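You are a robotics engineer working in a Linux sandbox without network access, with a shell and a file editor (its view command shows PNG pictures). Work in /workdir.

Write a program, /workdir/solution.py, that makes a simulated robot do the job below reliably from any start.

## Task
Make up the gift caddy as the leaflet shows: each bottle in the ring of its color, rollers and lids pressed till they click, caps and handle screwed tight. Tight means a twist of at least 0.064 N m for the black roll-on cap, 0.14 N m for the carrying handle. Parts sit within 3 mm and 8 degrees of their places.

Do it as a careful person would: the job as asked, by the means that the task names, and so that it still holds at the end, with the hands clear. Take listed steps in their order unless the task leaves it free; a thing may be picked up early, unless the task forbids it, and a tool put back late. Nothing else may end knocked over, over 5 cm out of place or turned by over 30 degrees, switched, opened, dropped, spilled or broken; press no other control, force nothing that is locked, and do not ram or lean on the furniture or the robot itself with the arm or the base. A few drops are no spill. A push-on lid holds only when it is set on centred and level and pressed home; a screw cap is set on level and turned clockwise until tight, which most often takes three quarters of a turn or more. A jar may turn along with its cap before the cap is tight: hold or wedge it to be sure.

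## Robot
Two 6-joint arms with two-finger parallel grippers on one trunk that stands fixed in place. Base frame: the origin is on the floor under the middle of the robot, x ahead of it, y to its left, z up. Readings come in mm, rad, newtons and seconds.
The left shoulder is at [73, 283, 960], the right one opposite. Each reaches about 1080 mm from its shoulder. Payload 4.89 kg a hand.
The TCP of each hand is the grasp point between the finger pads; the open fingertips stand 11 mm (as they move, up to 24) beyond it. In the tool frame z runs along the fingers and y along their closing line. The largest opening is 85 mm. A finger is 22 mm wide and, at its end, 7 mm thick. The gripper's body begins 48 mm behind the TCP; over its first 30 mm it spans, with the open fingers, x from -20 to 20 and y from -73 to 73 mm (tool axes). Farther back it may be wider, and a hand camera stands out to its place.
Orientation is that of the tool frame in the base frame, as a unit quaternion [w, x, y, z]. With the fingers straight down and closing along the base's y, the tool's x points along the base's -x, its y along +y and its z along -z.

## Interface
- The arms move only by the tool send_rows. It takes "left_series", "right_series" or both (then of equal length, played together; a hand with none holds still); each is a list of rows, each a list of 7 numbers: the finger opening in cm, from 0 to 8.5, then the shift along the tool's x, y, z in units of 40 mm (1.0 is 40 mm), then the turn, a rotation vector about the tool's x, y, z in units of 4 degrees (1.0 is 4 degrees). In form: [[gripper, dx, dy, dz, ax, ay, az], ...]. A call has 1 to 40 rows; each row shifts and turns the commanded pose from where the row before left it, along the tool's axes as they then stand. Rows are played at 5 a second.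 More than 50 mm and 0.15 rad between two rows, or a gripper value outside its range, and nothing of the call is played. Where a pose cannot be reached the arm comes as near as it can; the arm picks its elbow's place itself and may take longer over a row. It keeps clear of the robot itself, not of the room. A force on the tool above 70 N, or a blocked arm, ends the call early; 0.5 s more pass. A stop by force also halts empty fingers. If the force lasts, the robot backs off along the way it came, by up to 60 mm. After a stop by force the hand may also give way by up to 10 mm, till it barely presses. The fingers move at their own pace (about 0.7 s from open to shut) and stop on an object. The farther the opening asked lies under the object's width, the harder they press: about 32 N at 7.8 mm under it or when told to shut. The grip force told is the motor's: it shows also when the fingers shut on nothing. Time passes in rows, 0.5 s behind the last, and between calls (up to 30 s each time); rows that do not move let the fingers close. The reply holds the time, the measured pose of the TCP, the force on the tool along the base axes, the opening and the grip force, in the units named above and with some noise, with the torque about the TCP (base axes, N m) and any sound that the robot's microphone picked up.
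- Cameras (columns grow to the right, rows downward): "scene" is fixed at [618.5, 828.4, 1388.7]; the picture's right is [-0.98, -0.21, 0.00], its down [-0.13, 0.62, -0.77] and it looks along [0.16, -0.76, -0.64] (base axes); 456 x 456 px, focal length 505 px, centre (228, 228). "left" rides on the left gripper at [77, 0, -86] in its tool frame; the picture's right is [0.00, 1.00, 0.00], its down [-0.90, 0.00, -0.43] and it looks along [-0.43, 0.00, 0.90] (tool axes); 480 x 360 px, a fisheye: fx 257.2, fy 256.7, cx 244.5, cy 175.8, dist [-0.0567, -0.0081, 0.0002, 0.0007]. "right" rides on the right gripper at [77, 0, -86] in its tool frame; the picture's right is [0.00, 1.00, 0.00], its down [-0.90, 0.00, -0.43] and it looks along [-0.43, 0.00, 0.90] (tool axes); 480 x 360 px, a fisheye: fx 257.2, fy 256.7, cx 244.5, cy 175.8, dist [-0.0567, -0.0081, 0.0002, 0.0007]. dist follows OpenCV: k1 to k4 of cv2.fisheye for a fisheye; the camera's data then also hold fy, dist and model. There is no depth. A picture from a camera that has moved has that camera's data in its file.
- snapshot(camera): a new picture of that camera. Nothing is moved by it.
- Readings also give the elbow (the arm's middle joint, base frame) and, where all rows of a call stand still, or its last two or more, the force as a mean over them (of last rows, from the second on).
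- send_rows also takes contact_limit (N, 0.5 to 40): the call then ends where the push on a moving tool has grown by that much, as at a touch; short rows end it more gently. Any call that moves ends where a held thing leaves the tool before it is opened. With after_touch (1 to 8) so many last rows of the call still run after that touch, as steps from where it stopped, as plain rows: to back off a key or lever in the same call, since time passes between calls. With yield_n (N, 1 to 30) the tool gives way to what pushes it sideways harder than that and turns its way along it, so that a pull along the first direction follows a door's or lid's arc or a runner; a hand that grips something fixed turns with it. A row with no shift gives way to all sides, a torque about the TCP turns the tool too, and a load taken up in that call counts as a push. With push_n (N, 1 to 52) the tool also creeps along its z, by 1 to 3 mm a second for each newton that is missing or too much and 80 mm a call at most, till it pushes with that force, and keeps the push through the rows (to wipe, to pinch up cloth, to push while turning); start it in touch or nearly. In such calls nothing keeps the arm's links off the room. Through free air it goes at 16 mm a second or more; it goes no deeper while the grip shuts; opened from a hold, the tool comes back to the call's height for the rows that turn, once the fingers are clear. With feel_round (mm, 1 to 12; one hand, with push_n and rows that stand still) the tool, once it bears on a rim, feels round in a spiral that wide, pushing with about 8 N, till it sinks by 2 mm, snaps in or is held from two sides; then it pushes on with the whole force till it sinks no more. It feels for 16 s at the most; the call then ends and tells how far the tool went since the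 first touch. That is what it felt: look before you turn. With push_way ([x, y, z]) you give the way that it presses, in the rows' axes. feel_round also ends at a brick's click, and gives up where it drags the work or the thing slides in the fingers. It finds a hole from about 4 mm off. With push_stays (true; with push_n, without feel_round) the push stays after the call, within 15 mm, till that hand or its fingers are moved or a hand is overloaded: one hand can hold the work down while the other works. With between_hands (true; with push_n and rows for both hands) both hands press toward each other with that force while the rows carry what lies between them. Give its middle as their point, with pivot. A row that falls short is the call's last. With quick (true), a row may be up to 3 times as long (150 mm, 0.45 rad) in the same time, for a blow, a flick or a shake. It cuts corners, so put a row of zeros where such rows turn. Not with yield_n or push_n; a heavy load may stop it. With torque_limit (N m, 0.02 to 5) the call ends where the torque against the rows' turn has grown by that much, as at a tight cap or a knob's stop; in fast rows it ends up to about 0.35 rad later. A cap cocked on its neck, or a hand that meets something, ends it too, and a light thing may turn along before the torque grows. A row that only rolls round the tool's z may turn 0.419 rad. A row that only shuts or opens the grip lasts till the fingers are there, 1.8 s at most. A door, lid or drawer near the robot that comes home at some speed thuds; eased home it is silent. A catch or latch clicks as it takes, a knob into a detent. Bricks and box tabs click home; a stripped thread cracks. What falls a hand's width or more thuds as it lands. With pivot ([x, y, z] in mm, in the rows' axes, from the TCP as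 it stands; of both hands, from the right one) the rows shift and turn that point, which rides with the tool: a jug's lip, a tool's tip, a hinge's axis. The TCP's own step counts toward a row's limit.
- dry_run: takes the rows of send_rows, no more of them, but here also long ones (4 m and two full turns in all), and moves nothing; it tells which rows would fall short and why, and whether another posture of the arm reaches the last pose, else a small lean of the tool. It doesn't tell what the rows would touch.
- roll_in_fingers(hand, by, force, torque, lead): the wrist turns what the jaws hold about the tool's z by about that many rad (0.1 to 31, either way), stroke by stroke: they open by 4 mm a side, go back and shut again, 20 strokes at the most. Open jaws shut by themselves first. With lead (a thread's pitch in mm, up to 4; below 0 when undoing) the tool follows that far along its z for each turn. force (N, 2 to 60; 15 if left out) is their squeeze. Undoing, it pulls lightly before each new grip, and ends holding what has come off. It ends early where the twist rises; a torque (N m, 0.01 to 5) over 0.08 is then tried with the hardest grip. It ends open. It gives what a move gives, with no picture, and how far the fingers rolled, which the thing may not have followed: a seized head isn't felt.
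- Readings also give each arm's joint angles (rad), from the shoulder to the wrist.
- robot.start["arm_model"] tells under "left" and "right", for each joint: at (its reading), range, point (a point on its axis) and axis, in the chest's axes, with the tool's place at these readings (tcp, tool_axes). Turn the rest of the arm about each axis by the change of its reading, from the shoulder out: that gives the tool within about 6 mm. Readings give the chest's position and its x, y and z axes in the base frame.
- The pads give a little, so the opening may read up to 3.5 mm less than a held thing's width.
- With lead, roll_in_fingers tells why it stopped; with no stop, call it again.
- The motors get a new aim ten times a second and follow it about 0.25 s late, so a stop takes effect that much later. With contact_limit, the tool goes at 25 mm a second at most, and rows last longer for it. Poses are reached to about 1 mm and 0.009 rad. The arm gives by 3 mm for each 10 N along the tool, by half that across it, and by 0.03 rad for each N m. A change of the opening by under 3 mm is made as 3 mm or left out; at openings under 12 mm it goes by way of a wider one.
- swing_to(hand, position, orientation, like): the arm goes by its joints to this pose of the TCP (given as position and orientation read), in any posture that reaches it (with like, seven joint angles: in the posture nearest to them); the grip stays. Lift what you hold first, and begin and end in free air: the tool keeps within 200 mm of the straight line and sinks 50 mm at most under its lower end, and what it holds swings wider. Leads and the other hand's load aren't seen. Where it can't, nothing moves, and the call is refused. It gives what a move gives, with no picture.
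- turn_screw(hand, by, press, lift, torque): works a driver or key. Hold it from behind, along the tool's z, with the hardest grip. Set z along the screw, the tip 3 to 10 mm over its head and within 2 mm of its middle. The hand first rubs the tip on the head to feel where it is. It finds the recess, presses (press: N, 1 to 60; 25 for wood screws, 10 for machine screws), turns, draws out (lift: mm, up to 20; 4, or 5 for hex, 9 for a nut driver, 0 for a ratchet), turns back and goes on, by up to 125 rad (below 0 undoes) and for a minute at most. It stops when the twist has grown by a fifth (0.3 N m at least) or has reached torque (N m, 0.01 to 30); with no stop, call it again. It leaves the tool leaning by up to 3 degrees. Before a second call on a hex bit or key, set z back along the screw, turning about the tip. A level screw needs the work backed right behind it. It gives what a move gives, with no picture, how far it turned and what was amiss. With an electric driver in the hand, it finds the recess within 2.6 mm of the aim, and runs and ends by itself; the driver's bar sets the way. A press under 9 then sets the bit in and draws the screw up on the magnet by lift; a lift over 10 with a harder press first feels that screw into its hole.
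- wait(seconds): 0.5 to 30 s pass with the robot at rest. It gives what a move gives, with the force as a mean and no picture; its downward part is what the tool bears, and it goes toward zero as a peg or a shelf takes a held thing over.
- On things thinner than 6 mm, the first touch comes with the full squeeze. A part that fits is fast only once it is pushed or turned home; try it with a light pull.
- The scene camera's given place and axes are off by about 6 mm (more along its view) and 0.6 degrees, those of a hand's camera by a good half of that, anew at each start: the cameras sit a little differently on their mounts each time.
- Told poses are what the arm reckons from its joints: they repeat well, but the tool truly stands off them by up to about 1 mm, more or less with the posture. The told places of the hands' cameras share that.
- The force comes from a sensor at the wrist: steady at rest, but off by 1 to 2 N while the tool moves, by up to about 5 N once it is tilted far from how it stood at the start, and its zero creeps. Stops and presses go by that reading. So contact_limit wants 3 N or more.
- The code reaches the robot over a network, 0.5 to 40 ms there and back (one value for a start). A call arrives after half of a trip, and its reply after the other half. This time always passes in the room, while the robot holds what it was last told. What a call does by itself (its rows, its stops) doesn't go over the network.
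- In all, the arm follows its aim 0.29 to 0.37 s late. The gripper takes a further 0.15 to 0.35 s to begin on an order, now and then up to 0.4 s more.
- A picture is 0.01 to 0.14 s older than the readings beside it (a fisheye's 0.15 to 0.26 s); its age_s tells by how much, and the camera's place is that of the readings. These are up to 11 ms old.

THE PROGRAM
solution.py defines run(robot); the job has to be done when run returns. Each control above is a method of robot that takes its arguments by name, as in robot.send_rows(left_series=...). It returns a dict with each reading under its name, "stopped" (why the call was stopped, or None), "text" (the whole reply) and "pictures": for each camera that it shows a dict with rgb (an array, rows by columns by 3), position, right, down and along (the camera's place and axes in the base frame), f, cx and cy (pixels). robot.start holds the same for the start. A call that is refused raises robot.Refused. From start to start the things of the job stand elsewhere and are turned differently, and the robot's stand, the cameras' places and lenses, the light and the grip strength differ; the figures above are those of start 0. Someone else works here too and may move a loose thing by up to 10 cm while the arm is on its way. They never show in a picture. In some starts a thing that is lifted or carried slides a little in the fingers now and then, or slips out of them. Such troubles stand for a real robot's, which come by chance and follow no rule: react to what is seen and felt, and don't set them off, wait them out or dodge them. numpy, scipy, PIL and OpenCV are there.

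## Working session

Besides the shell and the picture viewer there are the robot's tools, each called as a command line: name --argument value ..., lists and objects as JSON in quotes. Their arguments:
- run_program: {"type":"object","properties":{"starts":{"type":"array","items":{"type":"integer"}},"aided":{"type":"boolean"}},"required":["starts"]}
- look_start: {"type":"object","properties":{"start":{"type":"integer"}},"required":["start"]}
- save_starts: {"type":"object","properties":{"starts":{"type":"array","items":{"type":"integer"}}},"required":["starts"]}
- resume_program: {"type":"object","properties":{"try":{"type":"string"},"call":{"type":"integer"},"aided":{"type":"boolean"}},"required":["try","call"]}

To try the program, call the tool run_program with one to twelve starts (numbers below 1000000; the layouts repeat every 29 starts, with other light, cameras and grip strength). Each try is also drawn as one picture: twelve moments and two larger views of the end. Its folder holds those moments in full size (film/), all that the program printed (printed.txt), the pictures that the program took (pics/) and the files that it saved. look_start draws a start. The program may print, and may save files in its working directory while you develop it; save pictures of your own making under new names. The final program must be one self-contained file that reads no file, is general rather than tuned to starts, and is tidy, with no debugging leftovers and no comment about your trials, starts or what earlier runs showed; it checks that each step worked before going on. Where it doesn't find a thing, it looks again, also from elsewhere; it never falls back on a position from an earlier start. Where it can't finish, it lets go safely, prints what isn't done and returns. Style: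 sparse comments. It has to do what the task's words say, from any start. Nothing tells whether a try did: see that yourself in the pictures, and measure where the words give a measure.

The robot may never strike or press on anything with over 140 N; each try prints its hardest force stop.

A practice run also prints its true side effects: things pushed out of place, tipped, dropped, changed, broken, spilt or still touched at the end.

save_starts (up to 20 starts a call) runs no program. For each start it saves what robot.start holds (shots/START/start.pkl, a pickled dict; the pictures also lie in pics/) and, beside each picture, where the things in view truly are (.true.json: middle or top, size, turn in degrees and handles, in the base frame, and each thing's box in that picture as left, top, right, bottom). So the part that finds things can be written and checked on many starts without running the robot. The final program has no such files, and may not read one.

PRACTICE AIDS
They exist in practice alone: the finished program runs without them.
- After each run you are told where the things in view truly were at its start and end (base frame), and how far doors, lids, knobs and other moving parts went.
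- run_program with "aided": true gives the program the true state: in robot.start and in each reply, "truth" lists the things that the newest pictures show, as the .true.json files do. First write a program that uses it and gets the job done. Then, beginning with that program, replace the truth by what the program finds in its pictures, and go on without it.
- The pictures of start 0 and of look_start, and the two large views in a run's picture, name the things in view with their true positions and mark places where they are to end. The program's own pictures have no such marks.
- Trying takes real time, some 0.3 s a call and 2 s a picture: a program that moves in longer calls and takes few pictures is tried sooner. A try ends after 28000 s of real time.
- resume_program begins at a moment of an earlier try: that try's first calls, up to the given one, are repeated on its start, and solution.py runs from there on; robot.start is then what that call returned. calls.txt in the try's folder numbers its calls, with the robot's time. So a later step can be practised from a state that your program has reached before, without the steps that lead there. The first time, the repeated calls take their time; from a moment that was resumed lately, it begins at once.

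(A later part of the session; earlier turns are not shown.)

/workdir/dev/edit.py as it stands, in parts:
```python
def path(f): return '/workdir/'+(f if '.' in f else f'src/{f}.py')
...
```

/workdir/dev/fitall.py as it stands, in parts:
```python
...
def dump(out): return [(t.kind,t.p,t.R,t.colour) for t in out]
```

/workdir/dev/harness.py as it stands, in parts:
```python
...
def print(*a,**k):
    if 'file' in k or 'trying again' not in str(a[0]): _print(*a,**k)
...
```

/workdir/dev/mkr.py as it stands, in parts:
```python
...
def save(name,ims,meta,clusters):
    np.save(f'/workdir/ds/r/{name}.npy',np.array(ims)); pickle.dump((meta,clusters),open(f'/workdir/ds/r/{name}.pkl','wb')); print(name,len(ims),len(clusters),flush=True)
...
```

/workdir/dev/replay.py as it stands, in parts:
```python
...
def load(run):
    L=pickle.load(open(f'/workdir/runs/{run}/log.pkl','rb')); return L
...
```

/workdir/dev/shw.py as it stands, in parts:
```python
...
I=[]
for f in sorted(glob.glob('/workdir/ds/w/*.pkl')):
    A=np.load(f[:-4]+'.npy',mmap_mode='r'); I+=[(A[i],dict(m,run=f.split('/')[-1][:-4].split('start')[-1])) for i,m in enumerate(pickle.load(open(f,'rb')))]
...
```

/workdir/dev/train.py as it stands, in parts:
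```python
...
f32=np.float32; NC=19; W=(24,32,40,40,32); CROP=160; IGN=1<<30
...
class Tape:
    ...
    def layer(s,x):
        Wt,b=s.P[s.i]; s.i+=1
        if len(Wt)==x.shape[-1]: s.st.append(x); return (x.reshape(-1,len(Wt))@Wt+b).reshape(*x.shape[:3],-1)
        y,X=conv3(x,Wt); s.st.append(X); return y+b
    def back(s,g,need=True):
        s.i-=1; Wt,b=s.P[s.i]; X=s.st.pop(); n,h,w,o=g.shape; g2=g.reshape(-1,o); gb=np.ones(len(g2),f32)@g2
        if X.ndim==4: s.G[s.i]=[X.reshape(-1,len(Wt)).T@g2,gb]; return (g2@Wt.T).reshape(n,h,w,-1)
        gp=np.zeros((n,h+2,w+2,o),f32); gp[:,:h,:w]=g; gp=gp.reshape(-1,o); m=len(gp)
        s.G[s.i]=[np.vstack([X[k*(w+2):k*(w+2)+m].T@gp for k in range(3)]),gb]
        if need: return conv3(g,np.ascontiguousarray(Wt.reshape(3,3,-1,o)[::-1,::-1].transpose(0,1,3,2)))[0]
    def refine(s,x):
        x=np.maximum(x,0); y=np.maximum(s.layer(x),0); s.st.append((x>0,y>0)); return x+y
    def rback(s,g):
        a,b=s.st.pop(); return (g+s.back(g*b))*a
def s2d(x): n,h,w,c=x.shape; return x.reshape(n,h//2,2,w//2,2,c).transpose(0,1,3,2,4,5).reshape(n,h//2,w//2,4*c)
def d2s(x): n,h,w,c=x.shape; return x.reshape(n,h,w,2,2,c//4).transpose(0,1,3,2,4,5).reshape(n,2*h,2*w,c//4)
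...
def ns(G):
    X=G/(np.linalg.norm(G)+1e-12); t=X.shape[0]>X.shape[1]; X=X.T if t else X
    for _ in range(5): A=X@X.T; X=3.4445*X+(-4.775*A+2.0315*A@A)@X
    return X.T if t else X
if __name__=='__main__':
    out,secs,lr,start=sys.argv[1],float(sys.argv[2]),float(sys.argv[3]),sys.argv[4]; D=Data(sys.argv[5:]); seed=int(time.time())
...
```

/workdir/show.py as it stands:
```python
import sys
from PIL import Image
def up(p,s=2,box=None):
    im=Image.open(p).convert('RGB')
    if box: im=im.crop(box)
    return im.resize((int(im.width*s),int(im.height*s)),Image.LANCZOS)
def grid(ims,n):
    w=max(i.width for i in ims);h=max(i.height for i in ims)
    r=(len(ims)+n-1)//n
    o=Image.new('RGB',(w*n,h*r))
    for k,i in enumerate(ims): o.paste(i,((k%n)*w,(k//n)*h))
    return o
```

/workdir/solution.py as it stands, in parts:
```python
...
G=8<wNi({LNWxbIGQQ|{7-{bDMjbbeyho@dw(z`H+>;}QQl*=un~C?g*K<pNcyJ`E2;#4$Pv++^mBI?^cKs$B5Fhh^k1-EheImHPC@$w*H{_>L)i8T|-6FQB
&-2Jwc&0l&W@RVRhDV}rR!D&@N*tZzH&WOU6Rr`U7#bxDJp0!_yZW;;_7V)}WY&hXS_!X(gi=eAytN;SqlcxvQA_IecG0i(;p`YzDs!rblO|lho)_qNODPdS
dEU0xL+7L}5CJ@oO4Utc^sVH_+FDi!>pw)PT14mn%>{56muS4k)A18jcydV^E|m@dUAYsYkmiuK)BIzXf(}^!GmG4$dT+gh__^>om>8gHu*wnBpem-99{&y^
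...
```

View /workdir/v/a.png

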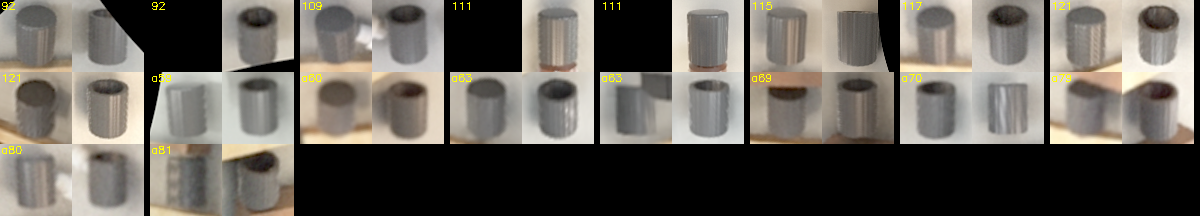

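```bash
cd /workdir/dev; export OPENBLAS_NUM_THREADS=1; cat > trainw.py <<'E'
# python trainw.py out secs lr start [held-out layouts mod 4]
from train import *
from collections import Counter
WW=(8,16,24,32,32,32); S=64
def initw(rng):
    def L(k,i,o,g=1.): return [(rng.standard_normal((k*k*i,o))*g*np.sqrt(2/(k*k*i))).astype(f32),np.zeros(o,f32)]
    P=[];c=3
    for n,w in enumerate(WW): P+=[L(3 if n==0 else 1,4*c,w,.8),L(3 if n<5 else 1,w,w,.4)]; c=w
    return P+[L(1,c,1,.1)]
def forward(P,x):
    T=Tape(P)
    for _ in WW: x=T.refine(T.layer(s2d(x)))
    return T,T.layer(x)[:,0,0,0]
def prep(x):
    x=x.astype(f32); return (x-x.mean((-3,-2),keepdims=True)*f32(.7))/f32(48)
def gradw(P,x,y):
    T,z=forward(P,x); p=1/(1+np.exp(-z.clip(-20,20))); g=T.back(((p-(.004+.992*y))/len(z))[:,None,None,None].astype(f32))
    for k in range(len(WW)-1,-1,-1):
        g=T.back(T.rback(g),k>0)
        if k: g=d2s(g)
    return T.G,np.array([((z>0)!=y).mean(),abs(p-y).mean()])
def load_items():
    I=[]
    for f in sorted(glob.glob('/workdir/ds/w/*.pkl')):
        A=np.load(f[:-4]+'.npy'); n=os.path.basename(f)[:-4]; s=int(n.split('start')[-1].lstrip('a'))
        I+=[(A[i],dict(m,run=n,lay=s%29)) for i,m in enumerate(pickle.load(open(f,'rb'))) if m['vis'].max()>.5 and not(m['kind']=='cap' and m['cat']=='lie' and s==111)]
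    return I
def sample(im,m,rng):
    an=rng.normal(0,.1) if m['cos']<.93 else rng.normal(0,.5); k=np.exp(rng.normal(0,.06)); c=rng.normal(0,[1.5,2.2])*rng.choice([.5,1.4]); top=m['top']; up=1
    if m['cos']<(.45 if m['kind']=='bottle' else .08) and rng.random()<.5: up=-1; top=not top
    A=np.array([[np.cos(an),-np.sin(an)],[np.sin(an),np.cos(an)]])*[rng.choice([-1,1]),up]*k
    x=cv2.warpAffine(im,np.c_[A,41.5+c-A@[31.5,31.5]],(S,S),flags=cv2.WARP_INVERSE_MAP|cv2.INTER_LINEAR,borderMode=cv2.BORDER_REFLECT).astype(f32)/255
    if rng.random()<.3: x=cv2.GaussianBlur(x,(0,0),rng.uniform(.5,1.4))
    g=x.mean(2,keepdims=True); x=np.clip(g+(x-g)*f32(rng.uniform(.5,1.3)),0,1)**f32(np.exp(rng.normal(0,.25)))
    x=x*(np.exp(rng.normal(0,.06,3)+rng.normal(0,.25))).astype(f32)+cv2.resize(rng.standard_normal((32,32,3),f32),(S,S))*f32(rng.uniform(0,.02))
    if rng.random()<.5: x=x*np.exp(cv2.resize(rng.normal(0,.22,(4,4)).astype(f32),(S,S),interpolation=cv2.INTER_CUBIC))[...,None]
    return np.clip(x,0,1)*255,float(top)
def predict(P,ims):
    X=prep(np.array([im[10:74,10:74] for im in ims])); return np.concatenate([(forward(P,X[i:i+64])[1]+forward(P,np.ascontiguousarray(X[i:i+64,:,::-1]))[1])/2 for i in range(0,len(X),64)])
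def report(P,I):
    z=predict(P,[im for im,_ in I]); R={}
    for (im,m),o in zip(I,z):
        if m['d']<270 and m['vis'].mean()>.6 and (m['kind']=='bottle' or m['cos']>.25): R.setdefault((m['kind'],m['cat'],bool(m['top'])),[]).append(o*(2*m['top']-1))
    for k,r in sorted(R.items()): print('  ',k,len(r),'wrong',(np.array(r)<0).sum(),np.percentile(r,[0,2,10,50]).round(1))
    return z
if __name__=='__main__':
    out,secs,lr,start=sys.argv[1],float(sys.argv[2]),float(sys.argv[3]),sys.argv[4]; hold=[*map(int,sys.argv[5:])]; rng=np.random.default_rng()
    P=initw(rng) if start=='-' else pickle.load(open(start,'rb')); I=load_items(); items=[x for x in I if x[1]['lay']%4 not in hold]
    key=lambda m:(m['kind'],m['cat'],bool(m['top'])); n=Counter(key(m) for _,m in items); same=Counter((m['run'],m['at'],m['top']) for _,m in items)
    w=np.array([{'lie':3,'stand':1.5}.get(m['cat'],1)*n[key(m)]**-.75*(1 if m['d']<270 else .4)*(1 if m['vis'].mean()>.6 else .3)*(1 if m['top'] else 1.25) for _,m in items]); cum=np.cumsum(w)/w.sum()
    M=[[np.zeros_like(a) for a in l] for l in P]; V=[[np.zeros_like(a) for a in l] for l in P]; t0=time.time(); it=0; acc=[]; nxt=0
    while (f:=(time.time()-t0)/secs)<1:
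        x,y=map(np.array,zip(*[sample(*items[np.searchsorted(cum,rng.random())],rng) for _ in range(48)])); G,st=gradw(P,prep(x),y.astype(f32)); it+=1; a=lr*min(it/40,1,(1-f)*1.3+.01)
        nrm=np.sqrt(sum((g**2).sum() for l in G for g in l)); avg=nrm if it==1 else .98*avg+.02*min(nrm,2*avg); sc=f32(min(1,1.5*avg/nrm))
        for i,l in enumerate(P):
            for j in(0,1):
                g=G[i][j]*sc; M[i][j]+=.08*(g-M[i][j])
                if j==0 and i<len(P)-1: l[0]*=f32(1-a*.08); l[0]-=f32(a)*ns(.92*M[i][0]+.08*g).astype(f32)
                else: V[i][j]+=.01*(g*g-V[i][j]); l[j]-=f32(a*.2)*M[i][j]/(np.sqrt(V[i][j]/(1-.99**it))+1e-9)
        acc.append(st)
        if f>nxt: nxt+=.25; print(it,'%.2f'%f,np.mean(acc,0).round(3),flush=True); acc=[]
    print(it,np.mean(acc,0).round(3)); pickle.dump(P,open(out,'wb')); report(P,[x for x in I if x[1]['lay']%4 in hold] or I)
E
timeout 500 python trainw.py w0.pkl 420 0.015 - 1 3; cat mk32.log | grep -c pictures
```

```text
1 0.00 [0.583 0.501]
1855 0.25 [0.063 0.099]
3678 0.50 [0.038 0.062]
5556 0.75 [0.026 0.043]
7422 [0.013 0.025]
   ('bottle', 'lie', False) 131 wrong 31 [-5.9 -5.8 -5.4  5.3]
   ('bottle', 'lie', True) 14 wrong 1 [-2.8 -2.   0.5  5. ]
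   ('bottle', 'own', False) 16 wrong 3 [-5.9 -5.7 -5.4  5.7]
   ('bottle', 'own', True) 201 wrong 0 [5.  5.1 5.3 5.7]
   ('bottle', 'stand', True) 443 wrong 12 [-3.8 -0.8  4.8  5.6]
   ('bottle', 'watch', False) 3 wrong 1 [-6.  -5.5 -3.7  5.7]
   ('bottle', 'watch', True) 47 wrong 0 [4.8 4.8 5.1 5.6]
   ('cap', 'lie', False) 20 wrong 0 [0.7 1.1 2.3 4.9]
   ('cap', 'lie', True) 11 wrong 0 [2.5 3.1 5.3 5.4]
   ('cap', 'own', True) 84 wrong 0 [5.2 5.2 5.4 5.6]
   ('cap', 'stand', False) 2 wrong 0 [5.6 5.6 5.6 5.7]
   ('cap', 'stand', True) 594 wrong 6 [-1.8  3.1  5.2  5.7]
   ('cap', 'watch', False) 2 wrong 0 [6.1 6.1 6.1 6.4]
   ('cap', 'watch', True) 18 wrong 0 [3.9 4.1 4.8 5.3]
10
```

```bash
cd /workdir; ls; ls dev | tr '\n' ' '; echo; tail -3 dev/mk32.log; ps aux | grep python | head; wc -l src/*
```

```text
__pycache__
build.py
cal006.pkl
cal1.py
cam.py
collect1.py
dev
ds
pics
prof.py
runs
shots
show.py
solution.py
src
start0
v
xl.py
badr.py boot.py bundle.py cal0.pkl cal0.py cap4.py captest.py chain.sh closest.py data.py drop.out drop.py e0.log e1.log e1.py edit.py ev.py evalnet.py evc.pkl evc.py evg.py evh.py evpick.py evr.py f0.log f1.log fake.out fake.py fit2.py fitall.py fits fits_a fits_b fix1.py fix2.py fix3.py fl.py fl_a.pkl fl_b.pkl flips.py flips2.py foot.py harness.py label.py lib.py lyb.py lyb2.py m2.log m3.log m4.log meanview.py mk0.py mk1.py mk2.py mk31.log mk32.log mkr.py mkr31.log mkw.py moved.py net0.pkl net1.pkl net2.pkl net3.pkl net3w.pkl net4.pkl net5.pkl net5a.pkl net6.pkl ng.py padfit.py pk.py plantest.py probes.py r1.pkl r2.pkl r3.pkl refine.py replay.py resid.py resume.py review.py rollerkeys.pkl rollers.py showds.py shw.py sl.py slips.py src_030 src_031 src_032 summ.py t1.log t2.log t3.log t4.log t5.log t6.log tips.py topview.py tpd.py tr.py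 tr3.log train.py trainr.py trainw.py w0.pkl widen.py 
82s
032_start136 190 pictures; shift rms [0.28 0.35 0.28] off 0 held b0.58 b0.56 b0.50 b0.52 r0.34 r0.17 r0.33 r0.26 c0.55 c0.59 c0.56 c0.71 p0.69 p0.57 p0.42 l0.60 l0.58 l0.47 d0.78 h0.46
79s
agent    12150  0.0  0.0   4320  2608 ?        S    10:57   0:00 grep python
      0 src/__pycache__
    180 src/a_geom.py
    106 src/b_things.py
    361 src/c_vision.py
    325 src/d_plan.py
    138 src/e_robot.py
    199 src/f_scene.py
    654 src/g_job.py
   1963 totalwc: src/__pycache__: Is a directory
```

```bash
cd /workdir/dev; cat mkw.py; echo ------; cat trainw.py; echo ------; cat shw.py
```

```text
# aligned crops of bottles and caps, the nearer end up: python mkw.py a | run...
import sys
from review import load_fit,undump
from replay import *
N=84
def crop(rgb,v,t):
    z=unit(t.middle-v.eye); c=dot(t.axis,z); top=c<0; y=unit(t.axis-z*c+1e-6*v.axes[:,1])*(-1 if top else 1); x=np.cross(y,z); g=(np.arange(N)+.5-N/2)*LENGTH[t.kind]/48
    return cv2.remap(rgb,v.pixels(t.middle+g[None,:,None]*x+g[:,None,None]*y).astype(np.float32),None,cv2.INTER_CUBIC),top,abs(c)
def usable(v,c):
    u=v.pixels(c); return 60<norm(c-v.eye)<420 and 12<u[0]<468 and 10<u[1]<350 and norm(u-v.centre)<240 and dot(unit(c-v.eye),v.axes[:,2])>.3
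def take(name,rows):
    ims=[];meta=[]; rng=np.random.default_rng(0)
    for get,v,T in rows:
        rgb=None
        for t,hand,own in T:
            if t.kind not in('bottle','cap') or not usable(v,t.middle): continue
            if t.kind=='bottle' and any(o.kind in('cap','roller') and norm(o.middle-t.at([0,0,80]))<25 for o,_,_ in T): continue
            cat='own' if own else 'watch' if hand else 'stand' if t.axis[2]>.9 else 'lie'
            if cat=='stand' and rng.random()>(.15 if norm(t.middle-v.eye)>240 else .4): continue
            if rgb is None: rgb=get(); seg=segment(rgb); v.maps=seg
            P=t.at(np.array([[x,y,z] for z in np.array([.12,.5,.88])*LENGTH[t.kind] for x,y in((4,0),(0,4),(-4,0),(0,-4))]))
            vis=v.read(P,t.kind)[0].reshape(3,4).mean(1)
            im,top,c=crop(rgb,v,t); ims.append(im); meta.append(dict(kind=t.kind,cat=cat,top=top,cos=c,d=norm(t.middle-v.eye),vis=vis,at=tuple(np.round(t.middle/4)) if not hand else (hand,t.colour)))
    np.save(f'/workdir/ds/w/{name}.npy',np.array(ims)); pickle.dump(meta,open(f'/workdir/ds/w/{name}.pkl','wb')); print(name,len(ims),flush=True)
os.makedirs('/workdir/ds/w',exist_ok=True); pic0=dict(START['pictures']['left'])
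for run in sys.argv[1:]:
    if run=='a':
        for s in range(58,86):
            E,V,F,T=load_fit(s); take(f'a{s}',[((lambda e=e:e['rgb']),v,[(t,None,False) for t in T]) for e,v in zip(E,V)])
        continue
    rows=[]; E={e['file']:e for e in looks(run)}
    for x in pickle.load(open(f'/workdir/ds/b/{run}.info','rb')):
        v=View(E[x['file']],Thing('mount',*x['view'][1:]),None); v.told=x['view'][0]
        rows.append(((lambda x=x:np.array(Image.open(x['file']).convert('RGB'))),v,[(Thing(*a[:4]),a[4],a[4]==x['hand']) for a in x['things'] if a[5]]))
    take(run,rows)
------
# python trainw.py out secs lr start [held-out layouts mod 4]
from train import *
from collections import Counter
WW=(8,16,24,32,32,32); S=64
def initw(rng):
    def L(k,i,o,g=1.): return [(rng.standard_normal((k*k*i,o))*g*np.sqrt(2/(k*k*i))).astype(f32),np.zeros(o,f32)]
    P=[];c=3
    for n,w in enumerate(WW): P+=[L(3 if n==0 else 1,4*c,w,.8),L(3 if n<5 else 1,w,w,.4)]; c=w
    return P+[L(1,c,1,.1)]
def forward(P,x):
    T=Tape(P)
    for _ in WW: x=T.refine(T.layer(s2d(x)))
    return T,T.layer(x)[:,0,0,0]
def prep(x):
    x=x.astype(f32); return (x-x.mean((-3,-2),keepdims=True)*f32(.7))/f32(48)
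def gradw(P,x,y):
    T,z=forward(P,x); p=1/(1+np.exp(-z.clip(-20,20))); g=T.back(((p-(.004+.992*y))/len(z))[:,None,None,None].astype(f32))
    for k in range(len(WW)-1,-1,-1):
        g=T.back(T.rback(g),k>0)
        if k: g=d2s(g)
    return T.G,np.array([((z>0)!=y).mean(),abs(p-y).mean()])
def load_items():
    I=[]
    for f in sorted(glob.glob('/workdir/ds/w/*.pkl')):
        A=np.load(f[:-4]+'.npy'); n=os.path.basename(f)[:-4]; s=int(n.split('start')[-1].lstrip('a'))
        I+=[(A[i],dict(m,run=n,lay=s%29)) for i,m in enumerate(pickle.load(open(f,'rb'))) if m['vis'].max()>.5 and not(m['kind']=='cap' and m['cat']=='lie' and s==111)]
    return I
def sample(im,m,rng):
    an=rng.normal(0,.1) if m['cos']<.93 else rng.normal(0,.5); k=np.exp(rng.normal(0,.06)); c=rng.normal(0,[1.5,2.2])*rng.choice([.5,1.4]); top=m['top']; up=1
    if m['cos']<(.45 if m['kind']=='bottle' else .08) and rng.random()<.5: up=-1; top=not top
    A=np.array([[np.cos(an),-np.sin(an)],[np.sin(an),np.cos(an)]])*[rng.choice([-1,1]),up]*k
    x=cv2.warpAffine(im,np.c_[A,41.5+c-A@[31.5,31.5]],(S,S),flags=cv2.WARP_INVERSE_MAP|cv2.INTER_LINEAR,borderMode=cv2.BORDER_REFLECT).astype(f32)/255
    if rng.random()<.3: x=cv2.GaussianBlur(x,(0,0),rng.uniform(.5,1.4))
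    g=x.mean(2,keepdims=True); x=np.clip(g+(x-g)*f32(rng.uniform(.5,1.3)),0,1)**f32(np.exp(rng.normal(0,.25)))
    x=x*(np.exp(rng.normal(0,.06,3)+rng.normal(0,.25))).astype(f32)+cv2.resize(rng.standard_normal((32,32,3),f32),(S,S))*f32(rng.uniform(0,.02))
    if rng.random()<.5: x=x*np.exp(cv2.resize(rng.normal(0,.22,(4,4)).astype(f32),(S,S),interpolation=cv2.INTER_CUBIC))[...,None]
    return np.clip(x,0,1)*255,float(top)
def predict(P,ims):
    X=prep(np.array([im[10:74,10:74] for im in ims])); return np.concatenate([(forward(P,X[i:i+64])[1]+forward(P,np.ascontiguousarray(X[i:i+64,:,::-1]))[1])/2 for i in range(0,len(X),64)])
def report(P,I):
    z=predict(P,[im for im,_ in I]); R={}
    for (im,m),o in zip(I,z):
        if m['d']<270 and m['vis'].mean()>.6 and (m['kind']=='bottle' or m['cos']>.25): R.setdefault((m['kind'],m['cat'],bool(m['top'])),[]).append(o*(2*m['top']-1))
    for k,r in sorted(R.items()): print('  ',k,len(r),'wrong',(np.array(r)<0).sum(),np.percentile(r,[0,2,10,50]).round(1))
    return z
if __name__=='__main__':
    out,secs,lr,start=sys.argv[1],float(sys.argv[2]),float(sys.argv[3]),sys.argv[4]; hold=[*map(int,sys.argv[5:])]; rng=np.random.default_rng()
    P=initw(rng) if start=='-' else pickle.load(open(start,'rb')); I=load_items(); items=[x for x in I if x[1]['lay']%4 not in hold]
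    key=lambda m:(m['kind'],m['cat'],bool(m['top'])); n=Counter(key(m) for _,m in items); same=Counter((m['run'],m['at'],m['top']) for _,m in items)
    w=np.array([{'lie':3,'stand':1.5}.get(m['cat'],1)*n[key(m)]**-.75*(1 if m['d']<270 else .4)*(1 if m['vis'].mean()>.6 else .3)*(1 if m['top'] else 1.25) for _,m in items]); cum=np.cumsum(w)/w.sum()
    M=[[np.zeros_like(a) for a in l] for l in P]; V=[[np.zeros_like(a) for a in l] for l in P]; t0=time.time(); it=0; acc=[]; nxt=0
    while (f:=(time.time()-t0)/secs)<1:
        x,y=map(np.array,zip(*[sample(*items[np.searchsorted(cum,rng.random())],rng) for _ in range(48)])); G,st=gradw(P,prep(x),y.astype(f32)); it+=1; a=lr*min(it/40,1,(1-f)*1.3+.01)
        nrm=np.sqrt(sum((g**2).sum() for l in G for g in l)); avg=nrm if it==1 else .98*avg+.02*min(nrm,2*avg); sc=f32(min(1,1.5*avg/nrm))
        for i,l in enumerate(P):
            for j in(0,1):
                g=G[i][j]*sc; M[i][j]+=.08*(g-M[i][j])
                if j==0 and i<len(P)-1: l[0]*=f32(1-a*.08); l[0]-=f32(a)*ns(.92*M[i][0]+.08*g).astype(f32)
                else: V[i][j]+=.01*(g*g-V[i][j]); l[j]-=f32(a*.2)*M[i][j]/(np.sqrt(V[i][j]/(1-.99**it))+1e-9)
        acc.append(st)
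        if f>nxt: nxt+=.25; print(it,'%.2f'%f,np.mean(acc,0).round(3),flush=True); acc=[]
    print(it,np.mean(acc,0).round(3)); pickle.dump(P,open(out,'wb')); report(P,[x for x in I if x[1]['lay']%4 in hold] or I)
------
import sys,glob,pickle,numpy as np,cv2
from PIL import Image
from collections import Counter
from show import grid
I=[]
for f in sorted(glob.glob('/workdir/ds/w/*.pkl')):
    A=np.load(f[:-4]+'.npy',mmap_mode='r'); I+=[(A[i],dict(m,run=f.split('/')[-1][:-4].split('start')[-1])) for i,m in enumerate(pickle.load(open(f,'rb')))]
print(sorted(Counter((m['kind'],m['cat'],bool(m['top'])) for _,m in I).items()))
C={}
for im,m in I:
    if m['kind']=='cap' and m['cat']=='lie' and m['vis'].min()>.6: C.setdefault((m['run'],m['at']),[]).append((im,m))
ims=[]
for k,L in C.items():
    pair=[]
    for top in(True,False):
        c=[(m['d']*(1+2*abs(m['cos']-.65)),i) for i,(im,m) in enumerate(L) if m['top']==top]
        im=np.array(L[min(c)[1]][0][6:-6,6:-6]) if c else np.zeros((72,72,3),np.uint8); im=np.ascontiguousarray((255*(im/255.)**.55).astype(np.uint8)); pair.append(im)
    cv2.putText(pair[0],k[0],(1,9),0,.35,(255,255,0),1); ims.append(Image.fromarray(np.hstack(pair+[np.zeros((72,6,3),np.uint8)])))
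grid(ims,8).save('/workdir/v/a.png'); print(len(ims))
```

```bash
cd /workdir/dev; export OPENBLAS_NUM_THREADS=1; cat > shww.py <<'E'
import sys
from trainw import *
from PIL import Image
from show import grid
P=pickle.load(open(sys.argv[1],'rb')); I=[x for x in load_items() if x[1]['d']<270 and x[1]['vis'].mean()>.6 and (x[1]['kind']=='bottle' or x[1]['cos']>.25)]
z=predict(P,[im for im,_ in I]); ims=[]; C=Counter()
for (im,m),o in zip(I,z):
    if o*(2*m['top']-1)<0:
        C[m['run'],m['kind'],m['cat'],m['at'] if m['cat']!='own' else 0]+=1
        if C[m['run'],m['kind'],m['cat'],m['at'] if m['cat']!='own' else 0]>6: continue
        a=np.ascontiguousarray(cv2.resize(im,(126,126),interpolation=cv2.INTER_CUBIC)); cv2.putText(a,f"{m['run'].split('start')[-1]} {m['cat']} {'T' if m['top'] else 'B'} {o:.0f}",(1,10),0,.38,(255,255,0),1); ims.append(Image.fromarray(a))
print(C); grid(ims[:60],10).save('/workdir/v/a.png')
E
python shww.py w0.pkl
```

```text
Counter({('030_start102', 'bottle', 'lie', (np.float64(219.0), np.float64(-35.0), np.float64(196.0))): 28, ('024_start92', 'bottle', 'stand', (np.float64(255.0), np.float64(97.0), np.float64(194.0))): 5, ('024_start92', 'bottle', 'stand', (np.float64(235.0), np.float64(110.0), np.float64(194.0))): 3, ('030_start102', 'bottle', 'own', 0): 3, ('031_start119', 'cap', 'stand', (np.float64(170.0), np.float64(9.0), np.float64(207.0))): 3, ('030_start110', 'bottle', 'lie', (np.float64(243.0), np.float64(64.0), np.float64(193.0))): 2, ('031_start119', 'cap', 'stand', (np.float64(181.0), np.float64(18.0), np.float64(207.0))): 2, ('024_start90', 'bottle', 'stand', (np.float64(181.0), np.float64(18.0), np.float64(197.0))): 1, ('024_start92', 'bottle', 'stand', (np.float64(170.0), np.float64(112.0), np.float64(194.0))): 1, ('030_start102',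 'bottle', 'lie', (np.float64(169.0), np.float64(-13.0), np.float64(188.0))): 1, ('030_start102', 'bottle', 'watch', ('right', 'citrus')): 1, ('030_start102', 'bottle', 'stand', (np.float64(221.0), np.float64(-7.0), np.float64(196.0))): 1, ('030_start108', 'cap', 'stand', (np.float64(187.0), np.float64(96.0), np.float64(189.0))): 1, ('030_start112', 'bottle', 'stand', (np.float64(210.0), np.float64(-3.0), np.float64(197.0))): 1, ('031_start114', 'bottle', 'lie', (np.float64(170.0), np.float64(118.0), np.float64(188.0))): 1})
```

View /workdir/v/a.png

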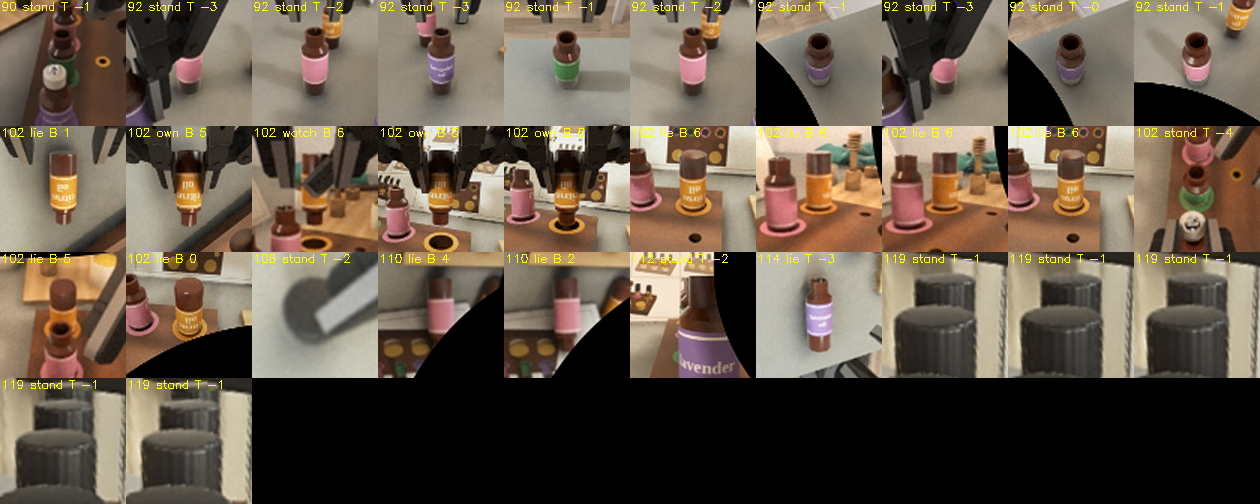

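```bash
cd /workdir/src; cat a_geom.py b_things.py
```

```text
"""Makes up the gift caddy: bottles, rollers, caps, pots, lids, dipper, handle.

Lengths are in mm, angles in rad. Every part is a solid of revolution, and its pose is
its foot (the middle of its lower end) and its axis.
"""
import base64
import io
import itertools
import lzma
from collections import Counter, namedtuple
from contextlib import suppress
from functools import lru_cache

import cv2
import numpy as np
from numpy.lib.stride_tricks import sliding_window_view
from scipy.linalg import block_diag
from scipy.spatial.distance import cdist
from scipy.spatial.transform import Rotation

UP = np.array([0.0, 0.0, 1.0])
HANDS = ("left", "right")
SIDE = {"left": 1, "right": -1}
OTHER = {"left": "right", "right": "left"}
rad = np.radians


class Trouble(Exception):
    """A step did not work; the job looks again and goes on."""


class CaddyMoved(Trouble):
    def __str__(self):
        return "the caddy is not where it was"


def norm(v):
    return np.linalg.norm(v, axis=-1)


def unit(v):
    v = np.asarray(v, float)
    return v / (norm(v)[..., None] + 1e-12)


def dot(a, b):
    return (a * b).sum(-1)


def turn(vector):
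    return Rotation.from_rotvec(vector).as_matrix()


def turn_of(matrix):
    return Rotation.from_matrix(matrix).as_rotvec()


def heading(yaw):
    return np.stack([np.cos(yaw), np.sin(yaw), np.zeros_like(yaw)], -1)


def sights(elevation, *azimuths):
    """Unit vectors that rise by some degrees."""
    return heading(np.array(azimuths, float)) * np.cos(rad(elevation)) + UP * np.sin(rad(elevation))


def azimuth(vector):
    return np.arctan2(vector[1], vector[0])


def across(axis):
    """Two unit vectors square to the axis; the first is level."""
    first = unit(np.cross(UP, axis)) if abs(axis[2]) < 0.999 else unit(np.cross(axis, [1.0, 0, 0]))
    return first, np.cross(axis, first)


def downward(yaw=0.0, pitch=0.0):
    """Fingers down, then pitched forward, then turned about the vertical."""
    return turn(UP * yaw) @ turn([0, -pitch, 0]) @ np.diag([-1.0, 1, -1])


# ---------------------------------------------------------------- the robot's body

UPPER_ARM, FOREARM, WRIST_LINK, WRIST_OFFSET, TOOL_LENGTH = 425.0, 392.0, 100.0, 134.0, 242.0
JOINT_LOW = np.array([-2.9, -1.6, 0.16, -1.05, 0.2, -2.98])
JOINT_HIGH = np.array([2.9, 1.88, 2.75, 4.65, 2.9, 2.98])
CAMERA_AT = np.array([77.0, 0.0, -86.0])
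CAMERA_LEAN = rad(25.6)
PAD_LENGTH, PAD_HALF_WIDTH = 37.5, 11.0
BODY_BALLS = 9


def fingertip(opening):
    """How far the fingertips stand beyond the TCP."""
    return np.sqrt(57.5 ** 2 - (opening / 2 - 5.7) ** 2) - 32.8


@lru_cache(256)
def hand_balls(opening):
    """Balls (x, y, z, radius) in the tool frame that cover the hand."""
    half, tip = opening / 2, fingertip(opening)
    finger = [(x, half + y, tip - t, 1.0) for x in (-10, 0, 10) for y in (1, 6) for t in (1, 7, 15, 25, 36)]
    finger += [(x * w, half + y, tip - t, r) for x in (-1, 1)
               for w, y, t, r in ((4, 9.5, 9, 4), (4, 11, 18, 6), (4, 14, 28, 8), (8, 11, 44, 9), (5, 22, 40, 7))]
    swing = 0.58 - np.arcsin((half - 5.7) / 57.5)
    knuckle = np.array([30.6 + 32.5 * np.cos(swing), -83.3 + 32.5 * np.sin(swing)])
    for f in (0, 0.33, 0.67, 1):
        y, z = knuckle * f + np.array([half + 25, tip - 50]) * (1 - f)
        finger += [(x, y, z, 9.5) for x in (-6, 6)]
    finger += [(x, half / 2 + 10, tip / 2 - 60, 9) for x in (-11, 11)]
    finger += [(0, 10, -62, 17), (0, 26, -80, 19), (0, 44, -82, 10)]
    finger += [(-47, 7, z, 15) for z in (-92, -108)]
    body = [(0, 0, z, 45) for z in (-122, -142, -165, -190, -215)] + [(0, 0, -242, 49), (0, 0, -260, 49)]
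    body += [(55, 0, -113, 14), (80, 0, -99, 23)]
    finger = np.array(finger)
    return np.vstack([finger, finger * [1, -1, 1, 1], body])


def carry(balls, p, R):
    """Balls given in the tool frame, at one or many poses."""
    centres = np.asarray(p)[..., None, :] + balls[:, :3] @ np.swapaxes(R, -1, -2)
    return np.concatenate([centres, np.broadcast_to(balls[:, 3:], centres.shape[:-1] + (1,))], -1)


def gap(balls, others):
    return (cdist(balls[:, :3], others[:, :3]) - balls[:, 3:] - others[:, 3]).min()


class Arm:
    def __init__(self, start, hand):
        self.side, self.snags = SIDE[hand], []
        self.base = np.add(start["arm_model"][hand]["point"][0], np.round(start["chest position"]))

    def joints(self, p, R):
        """Joint angles for tool poses, and how far inside the joints' ranges they lie."""
        s, z = self.side, R[..., 2]
        wrist = p - TOOL_LENGTH * z - self.base
        out = np.sqrt(np.maximum(norm(wrist[..., :2]) ** 2 - WRIST_OFFSET ** 2, 1))
        pan = np.arctan2(wrist[..., 1], wrist[..., 0]) + s * np.arctan2(WRIST_OFFSET, out)
        ahead, aside = heading(pan), heading(pan + np.pi / 2)
        link = unit(np.cross(z, aside))
        dip = np.arctan2(-link[..., 2], dot(link, ahead))
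        a, b = out - WRIST_LINK * np.cos(dip), wrist[..., 2] + WRIST_LINK * np.sin(dip)
        bend = (a * a + b * b - UPPER_ARM ** 2 - FOREARM ** 2) / (2 * UPPER_ARM * FOREARM)
        elbow = np.arccos(np.clip(bend, -1, 1))
        lift = np.arctan2(a, b) - np.arctan2(FOREARM * np.sin(elbow), UPPER_ARM + FOREARM * np.cos(elbow))
        q = np.stack([-s * pan, lift, elbow, (lift + elbow - dip + 1.3) % (2 * np.pi) - 1.3,
                      np.arccos(np.clip(-s * dot(z, aside), -1, 1)),
                      s * np.arctan2(dot(np.cross(link, R[..., 0]), z), -dot(link, R[..., 0]))], -1)
        camera = p + R @ hand_balls(0)[-1, :3]
        forearm = self.balls(q)[..., 3:-3, :]
        free = (norm(forearm[..., :3] - camera[..., None, :]) - forearm[..., 3]).min(-1) - hand_balls(0)[-1, 3]
        return q, np.minimum(np.minimum(q - JOINT_LOW, JOINT_HIGH - q).min(-1), free / 100)

    def _chain(self, q):
        ahead, aside = heading(-self.side * q[..., 0]), heading(np.pi / 2 - self.side * q[..., 0])

        def along(angle):
            return np.sin(angle)[..., None] * ahead + np.cos(angle)[..., None] * UP

        elbow = self.base + UPPER_ARM * along(q[..., 1])
        end = elbow + FOREARM * along(q[..., 1] + q[..., 2])
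        return elbow, end, along(q[..., 1] + q[..., 2] - q[..., 3] + np.pi / 2), -self.side * aside

    def pose(self, q):
        _, end, link, inward = self._chain(q)
        z = np.sin(q[..., 4:5]) * self.side * np.cross(link, inward) + np.cos(q[..., 4:5]) * inward
        x = self.side * np.sin(q[..., 5:]) * np.cross(z, link) - np.cos(q[..., 5:]) * link
        p = end + WRIST_OFFSET * inward + WRIST_LINK * link + TOOL_LENGTH * z
        return p, np.stack([x, np.cross(z, x), z], -1)

    def balls(self, q):
        elbow, end, link, inward = self._chain(q)
        balls = [(end + inward * WRIST_OFFSET + link * t, 49) for t in (-15, 15, 50)]
        balls += [(end + inward * t, 49) for t in (-20, 20, 60, 95)]
        balls += [(end + (elbow - end) * t + inward * 7, 51) for t in np.arange(0.1, 0.95, 0.1)]
        balls += [(elbow + inward * t, 67) for t in (0, 70, 140)]
        return np.stack([np.concatenate([c, np.full(c.shape[:-1] + (1,), r)], -1) for c, r in balls], -2)


# ---------------------------------------------------------------- the things

TABLE = 740.0
COLOURS = ("lavender", "green", "rose", "citrus")
PARTS = ("bottle", "roller", "cap", "pot", "lid", "dipper", "handle")
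CHANNELS = PARTS + ("robot", "caddy", "stand", "board", "leaflet", "table", "face", "hollow") + COLOURS

# The convex sections of each part, as (height, radius) pairs.
PROFILES = {
    "bottle": [[(0, 13), (57, 13), (62, 8)], [(62, 8), (74, 8)]],
    "roller": [[(0, 5.8), (8, 5.8)], [(8, 8), (17.5, 8), (21, 3.6), (22, 1.5)]],
    "cap": [[(0, 12.7), (31, 12.7)]],
    "pot": [[(0, 22), (35, 22)]],
    "lid": [[(0, 24.5), (12, 24.5)]],
    "dipper": [[(0, 4.6), (62, 4.6)], [(62, 6), (63.5, 11), (84.5, 11), (89, 3)]],
    "handle": [[(0, 3.9), (10, 3.9)], [(10, 8.5), (14, 8.5), (17, 6)], [(17, 6), (112, 6)],
               [(112, 7), (118, 15), (131, 15), (135, 10)]],
}
LENGTH = {kind: sections[-1][-1][0] for kind, sections in PROFILES.items()}
RADIUS = {kind: max(r for section in sections for _, r in section) for kind, sections in PROFILES.items()}

CADDY_SIZE, BOARD_SIZE = (115, 78, 24.8), (120, 114, 10)
RINGS = [(x, 46) for x in (-84, -28, 28, 84)]
WELLS = [(x, -46) for x in (-72, 0, 72)]
DIPPER_HOLE, INSERT = (92, -3), (0, 0)
HOLES = [(at, 13.55) for at in RINGS] + [(at, 22.5) for at in WELLS] + [(DIPPER_HOLE, 5), (INSERT, 4)]
# The stands on the two boards: place, radius and height.
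STANDS = {
    "bottle board": [((x, y), r, h) for x, r, h in ((-75, 11, 12), (78, 17.5, 6)) for y in (-84, -28, 28, 84)],
    "pot board": [((85, 50), 12.5, 28), ((85, -50), 13, 20)],
}
LEAFLET = [(0, 0), (141, 266), (190, 0)]
LEAFLET_HALF_WIDTH = 210

# What the net marks in one channel: a union of convex pieces. A flat one shows from the side it faces.
Patch = namedtuple("Patch", "channel pieces facing inner")


def patch(channel, pieces, facing=0):
    pieces = [np.array(piece, float) for piece in pieces]
    mixes = [np.random.default_rng(0).dirichlet(np.full(len(piece), 2.0 / len(piece)), 12) for piece in pieces]
    return Patch(channel, pieces, facing, np.vstack([mix @ piece for mix, piece in zip(mixes, pieces)]))


def lathe(section, at=(0, 0)):
    spokes = heading(np.arange(24) * np.pi / 12) * 1.005
    return np.vstack([spokes * radius + [*at, height] for height, radius in section])


def block(x, y, *heights):
    return list(itertools.product((-x, x), (-y, y), heights))


def disc(channel, height, radius, facing=1):
    return patch(channel, [lathe([(height, radius)])], facing)


SHAPES = {kind: [patch(kind, map(lathe, sections))] for kind, sections in PROFILES.items()}
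SHAPES["bottle"] += [patch("colour", [lathe([(19.5, 13), (53, 13)])]), disc("face", 74, 8)]
SHAPES["roller"] += [patch("face", [lathe([(18.5, 5), (21, 3.6), (22, 1.5)])], 1), disc("hollow", 0, 5.8, -1)]
SHAPES["cap"] += [disc("face", 31, 12.7), disc("hollow", 0, 10, -1)]
SHAPES["pot"] += [disc("hollow", 35, 20)]
SHAPES["lid"] += [disc("face", 12, 24.5), disc("hollow", 0, 22.5, -1)]
SHAPES["caddy"] = [
    patch("caddy", [block(*CADDY_SIZE, 0)]), patch("face", [block(*CADDY_SIZE)], 1),
    patch("colour", [lathe([(CADDY_SIZE[2], 19.5)], at) for at in RINGS], 1),
    patch("hollow", [lathe([(CADDY_SIZE[2], radius)], at) for at, radius in HOLES], 1)]
SHAPES.update({name: [
    patch("board", [block(*BOARD_SIZE, 0)]),
    patch("stand", [lathe([(BOARD_SIZE[2], r), (BOARD_SIZE[2] + h, r)], at) for at, r, h in stands])]
    for name, stands in STANDS.items()})
SHAPES["leaflet"] = [patch("leaflet", [[(x, y * LEAFLET_HALF_WIDTH, z) for x, z in LEAFLET for y in (-1, 1)]])]
PAD_OUTLINE = [(PAD_HALF_WIDTH, -PAD_LENGTH), (PAD_HALF_WIDTH, -5), (9.5, -1.9), (6, -0.5)]
SHAPES["pad"] = [patch("face", [[(side * x, y, z) for side in (-1, 1) for x, z in PAD_OUTLINE for y in (-0.6, 0.6)]])]


def upright(axis):
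    return np.column_stack([*across(axis), axis])


class Thing:
    def __init__(self, kind, p, R, colour=None, hidden_below=0.0):
        self.kind, self.p, self.R = kind, np.array(p, float), R
        self.colour, self.hidden_below = colour, hidden_below

    def moved(self, p, R):
        return Thing(self.kind, p, R, self.colour)

    def at(self, local):
        return self.p + np.asarray(local, float) @ self.R.T

    def local(self, points):
        return (points - self.p) @ self.R

    @property
    def axis(self):
        return self.R[:, 2]

    @property
    def middle(self):
        return self.p + self.axis * LENGTH.get(self.kind, 0) / 2


def pads(p, R, opening):
    """The rubber faces of the two fingers."""
    return [Thing("pad", p + R @ [0, side * (opening / 2 + 0.8), fingertip(opening)], R) for side in (-1, 1)]
```

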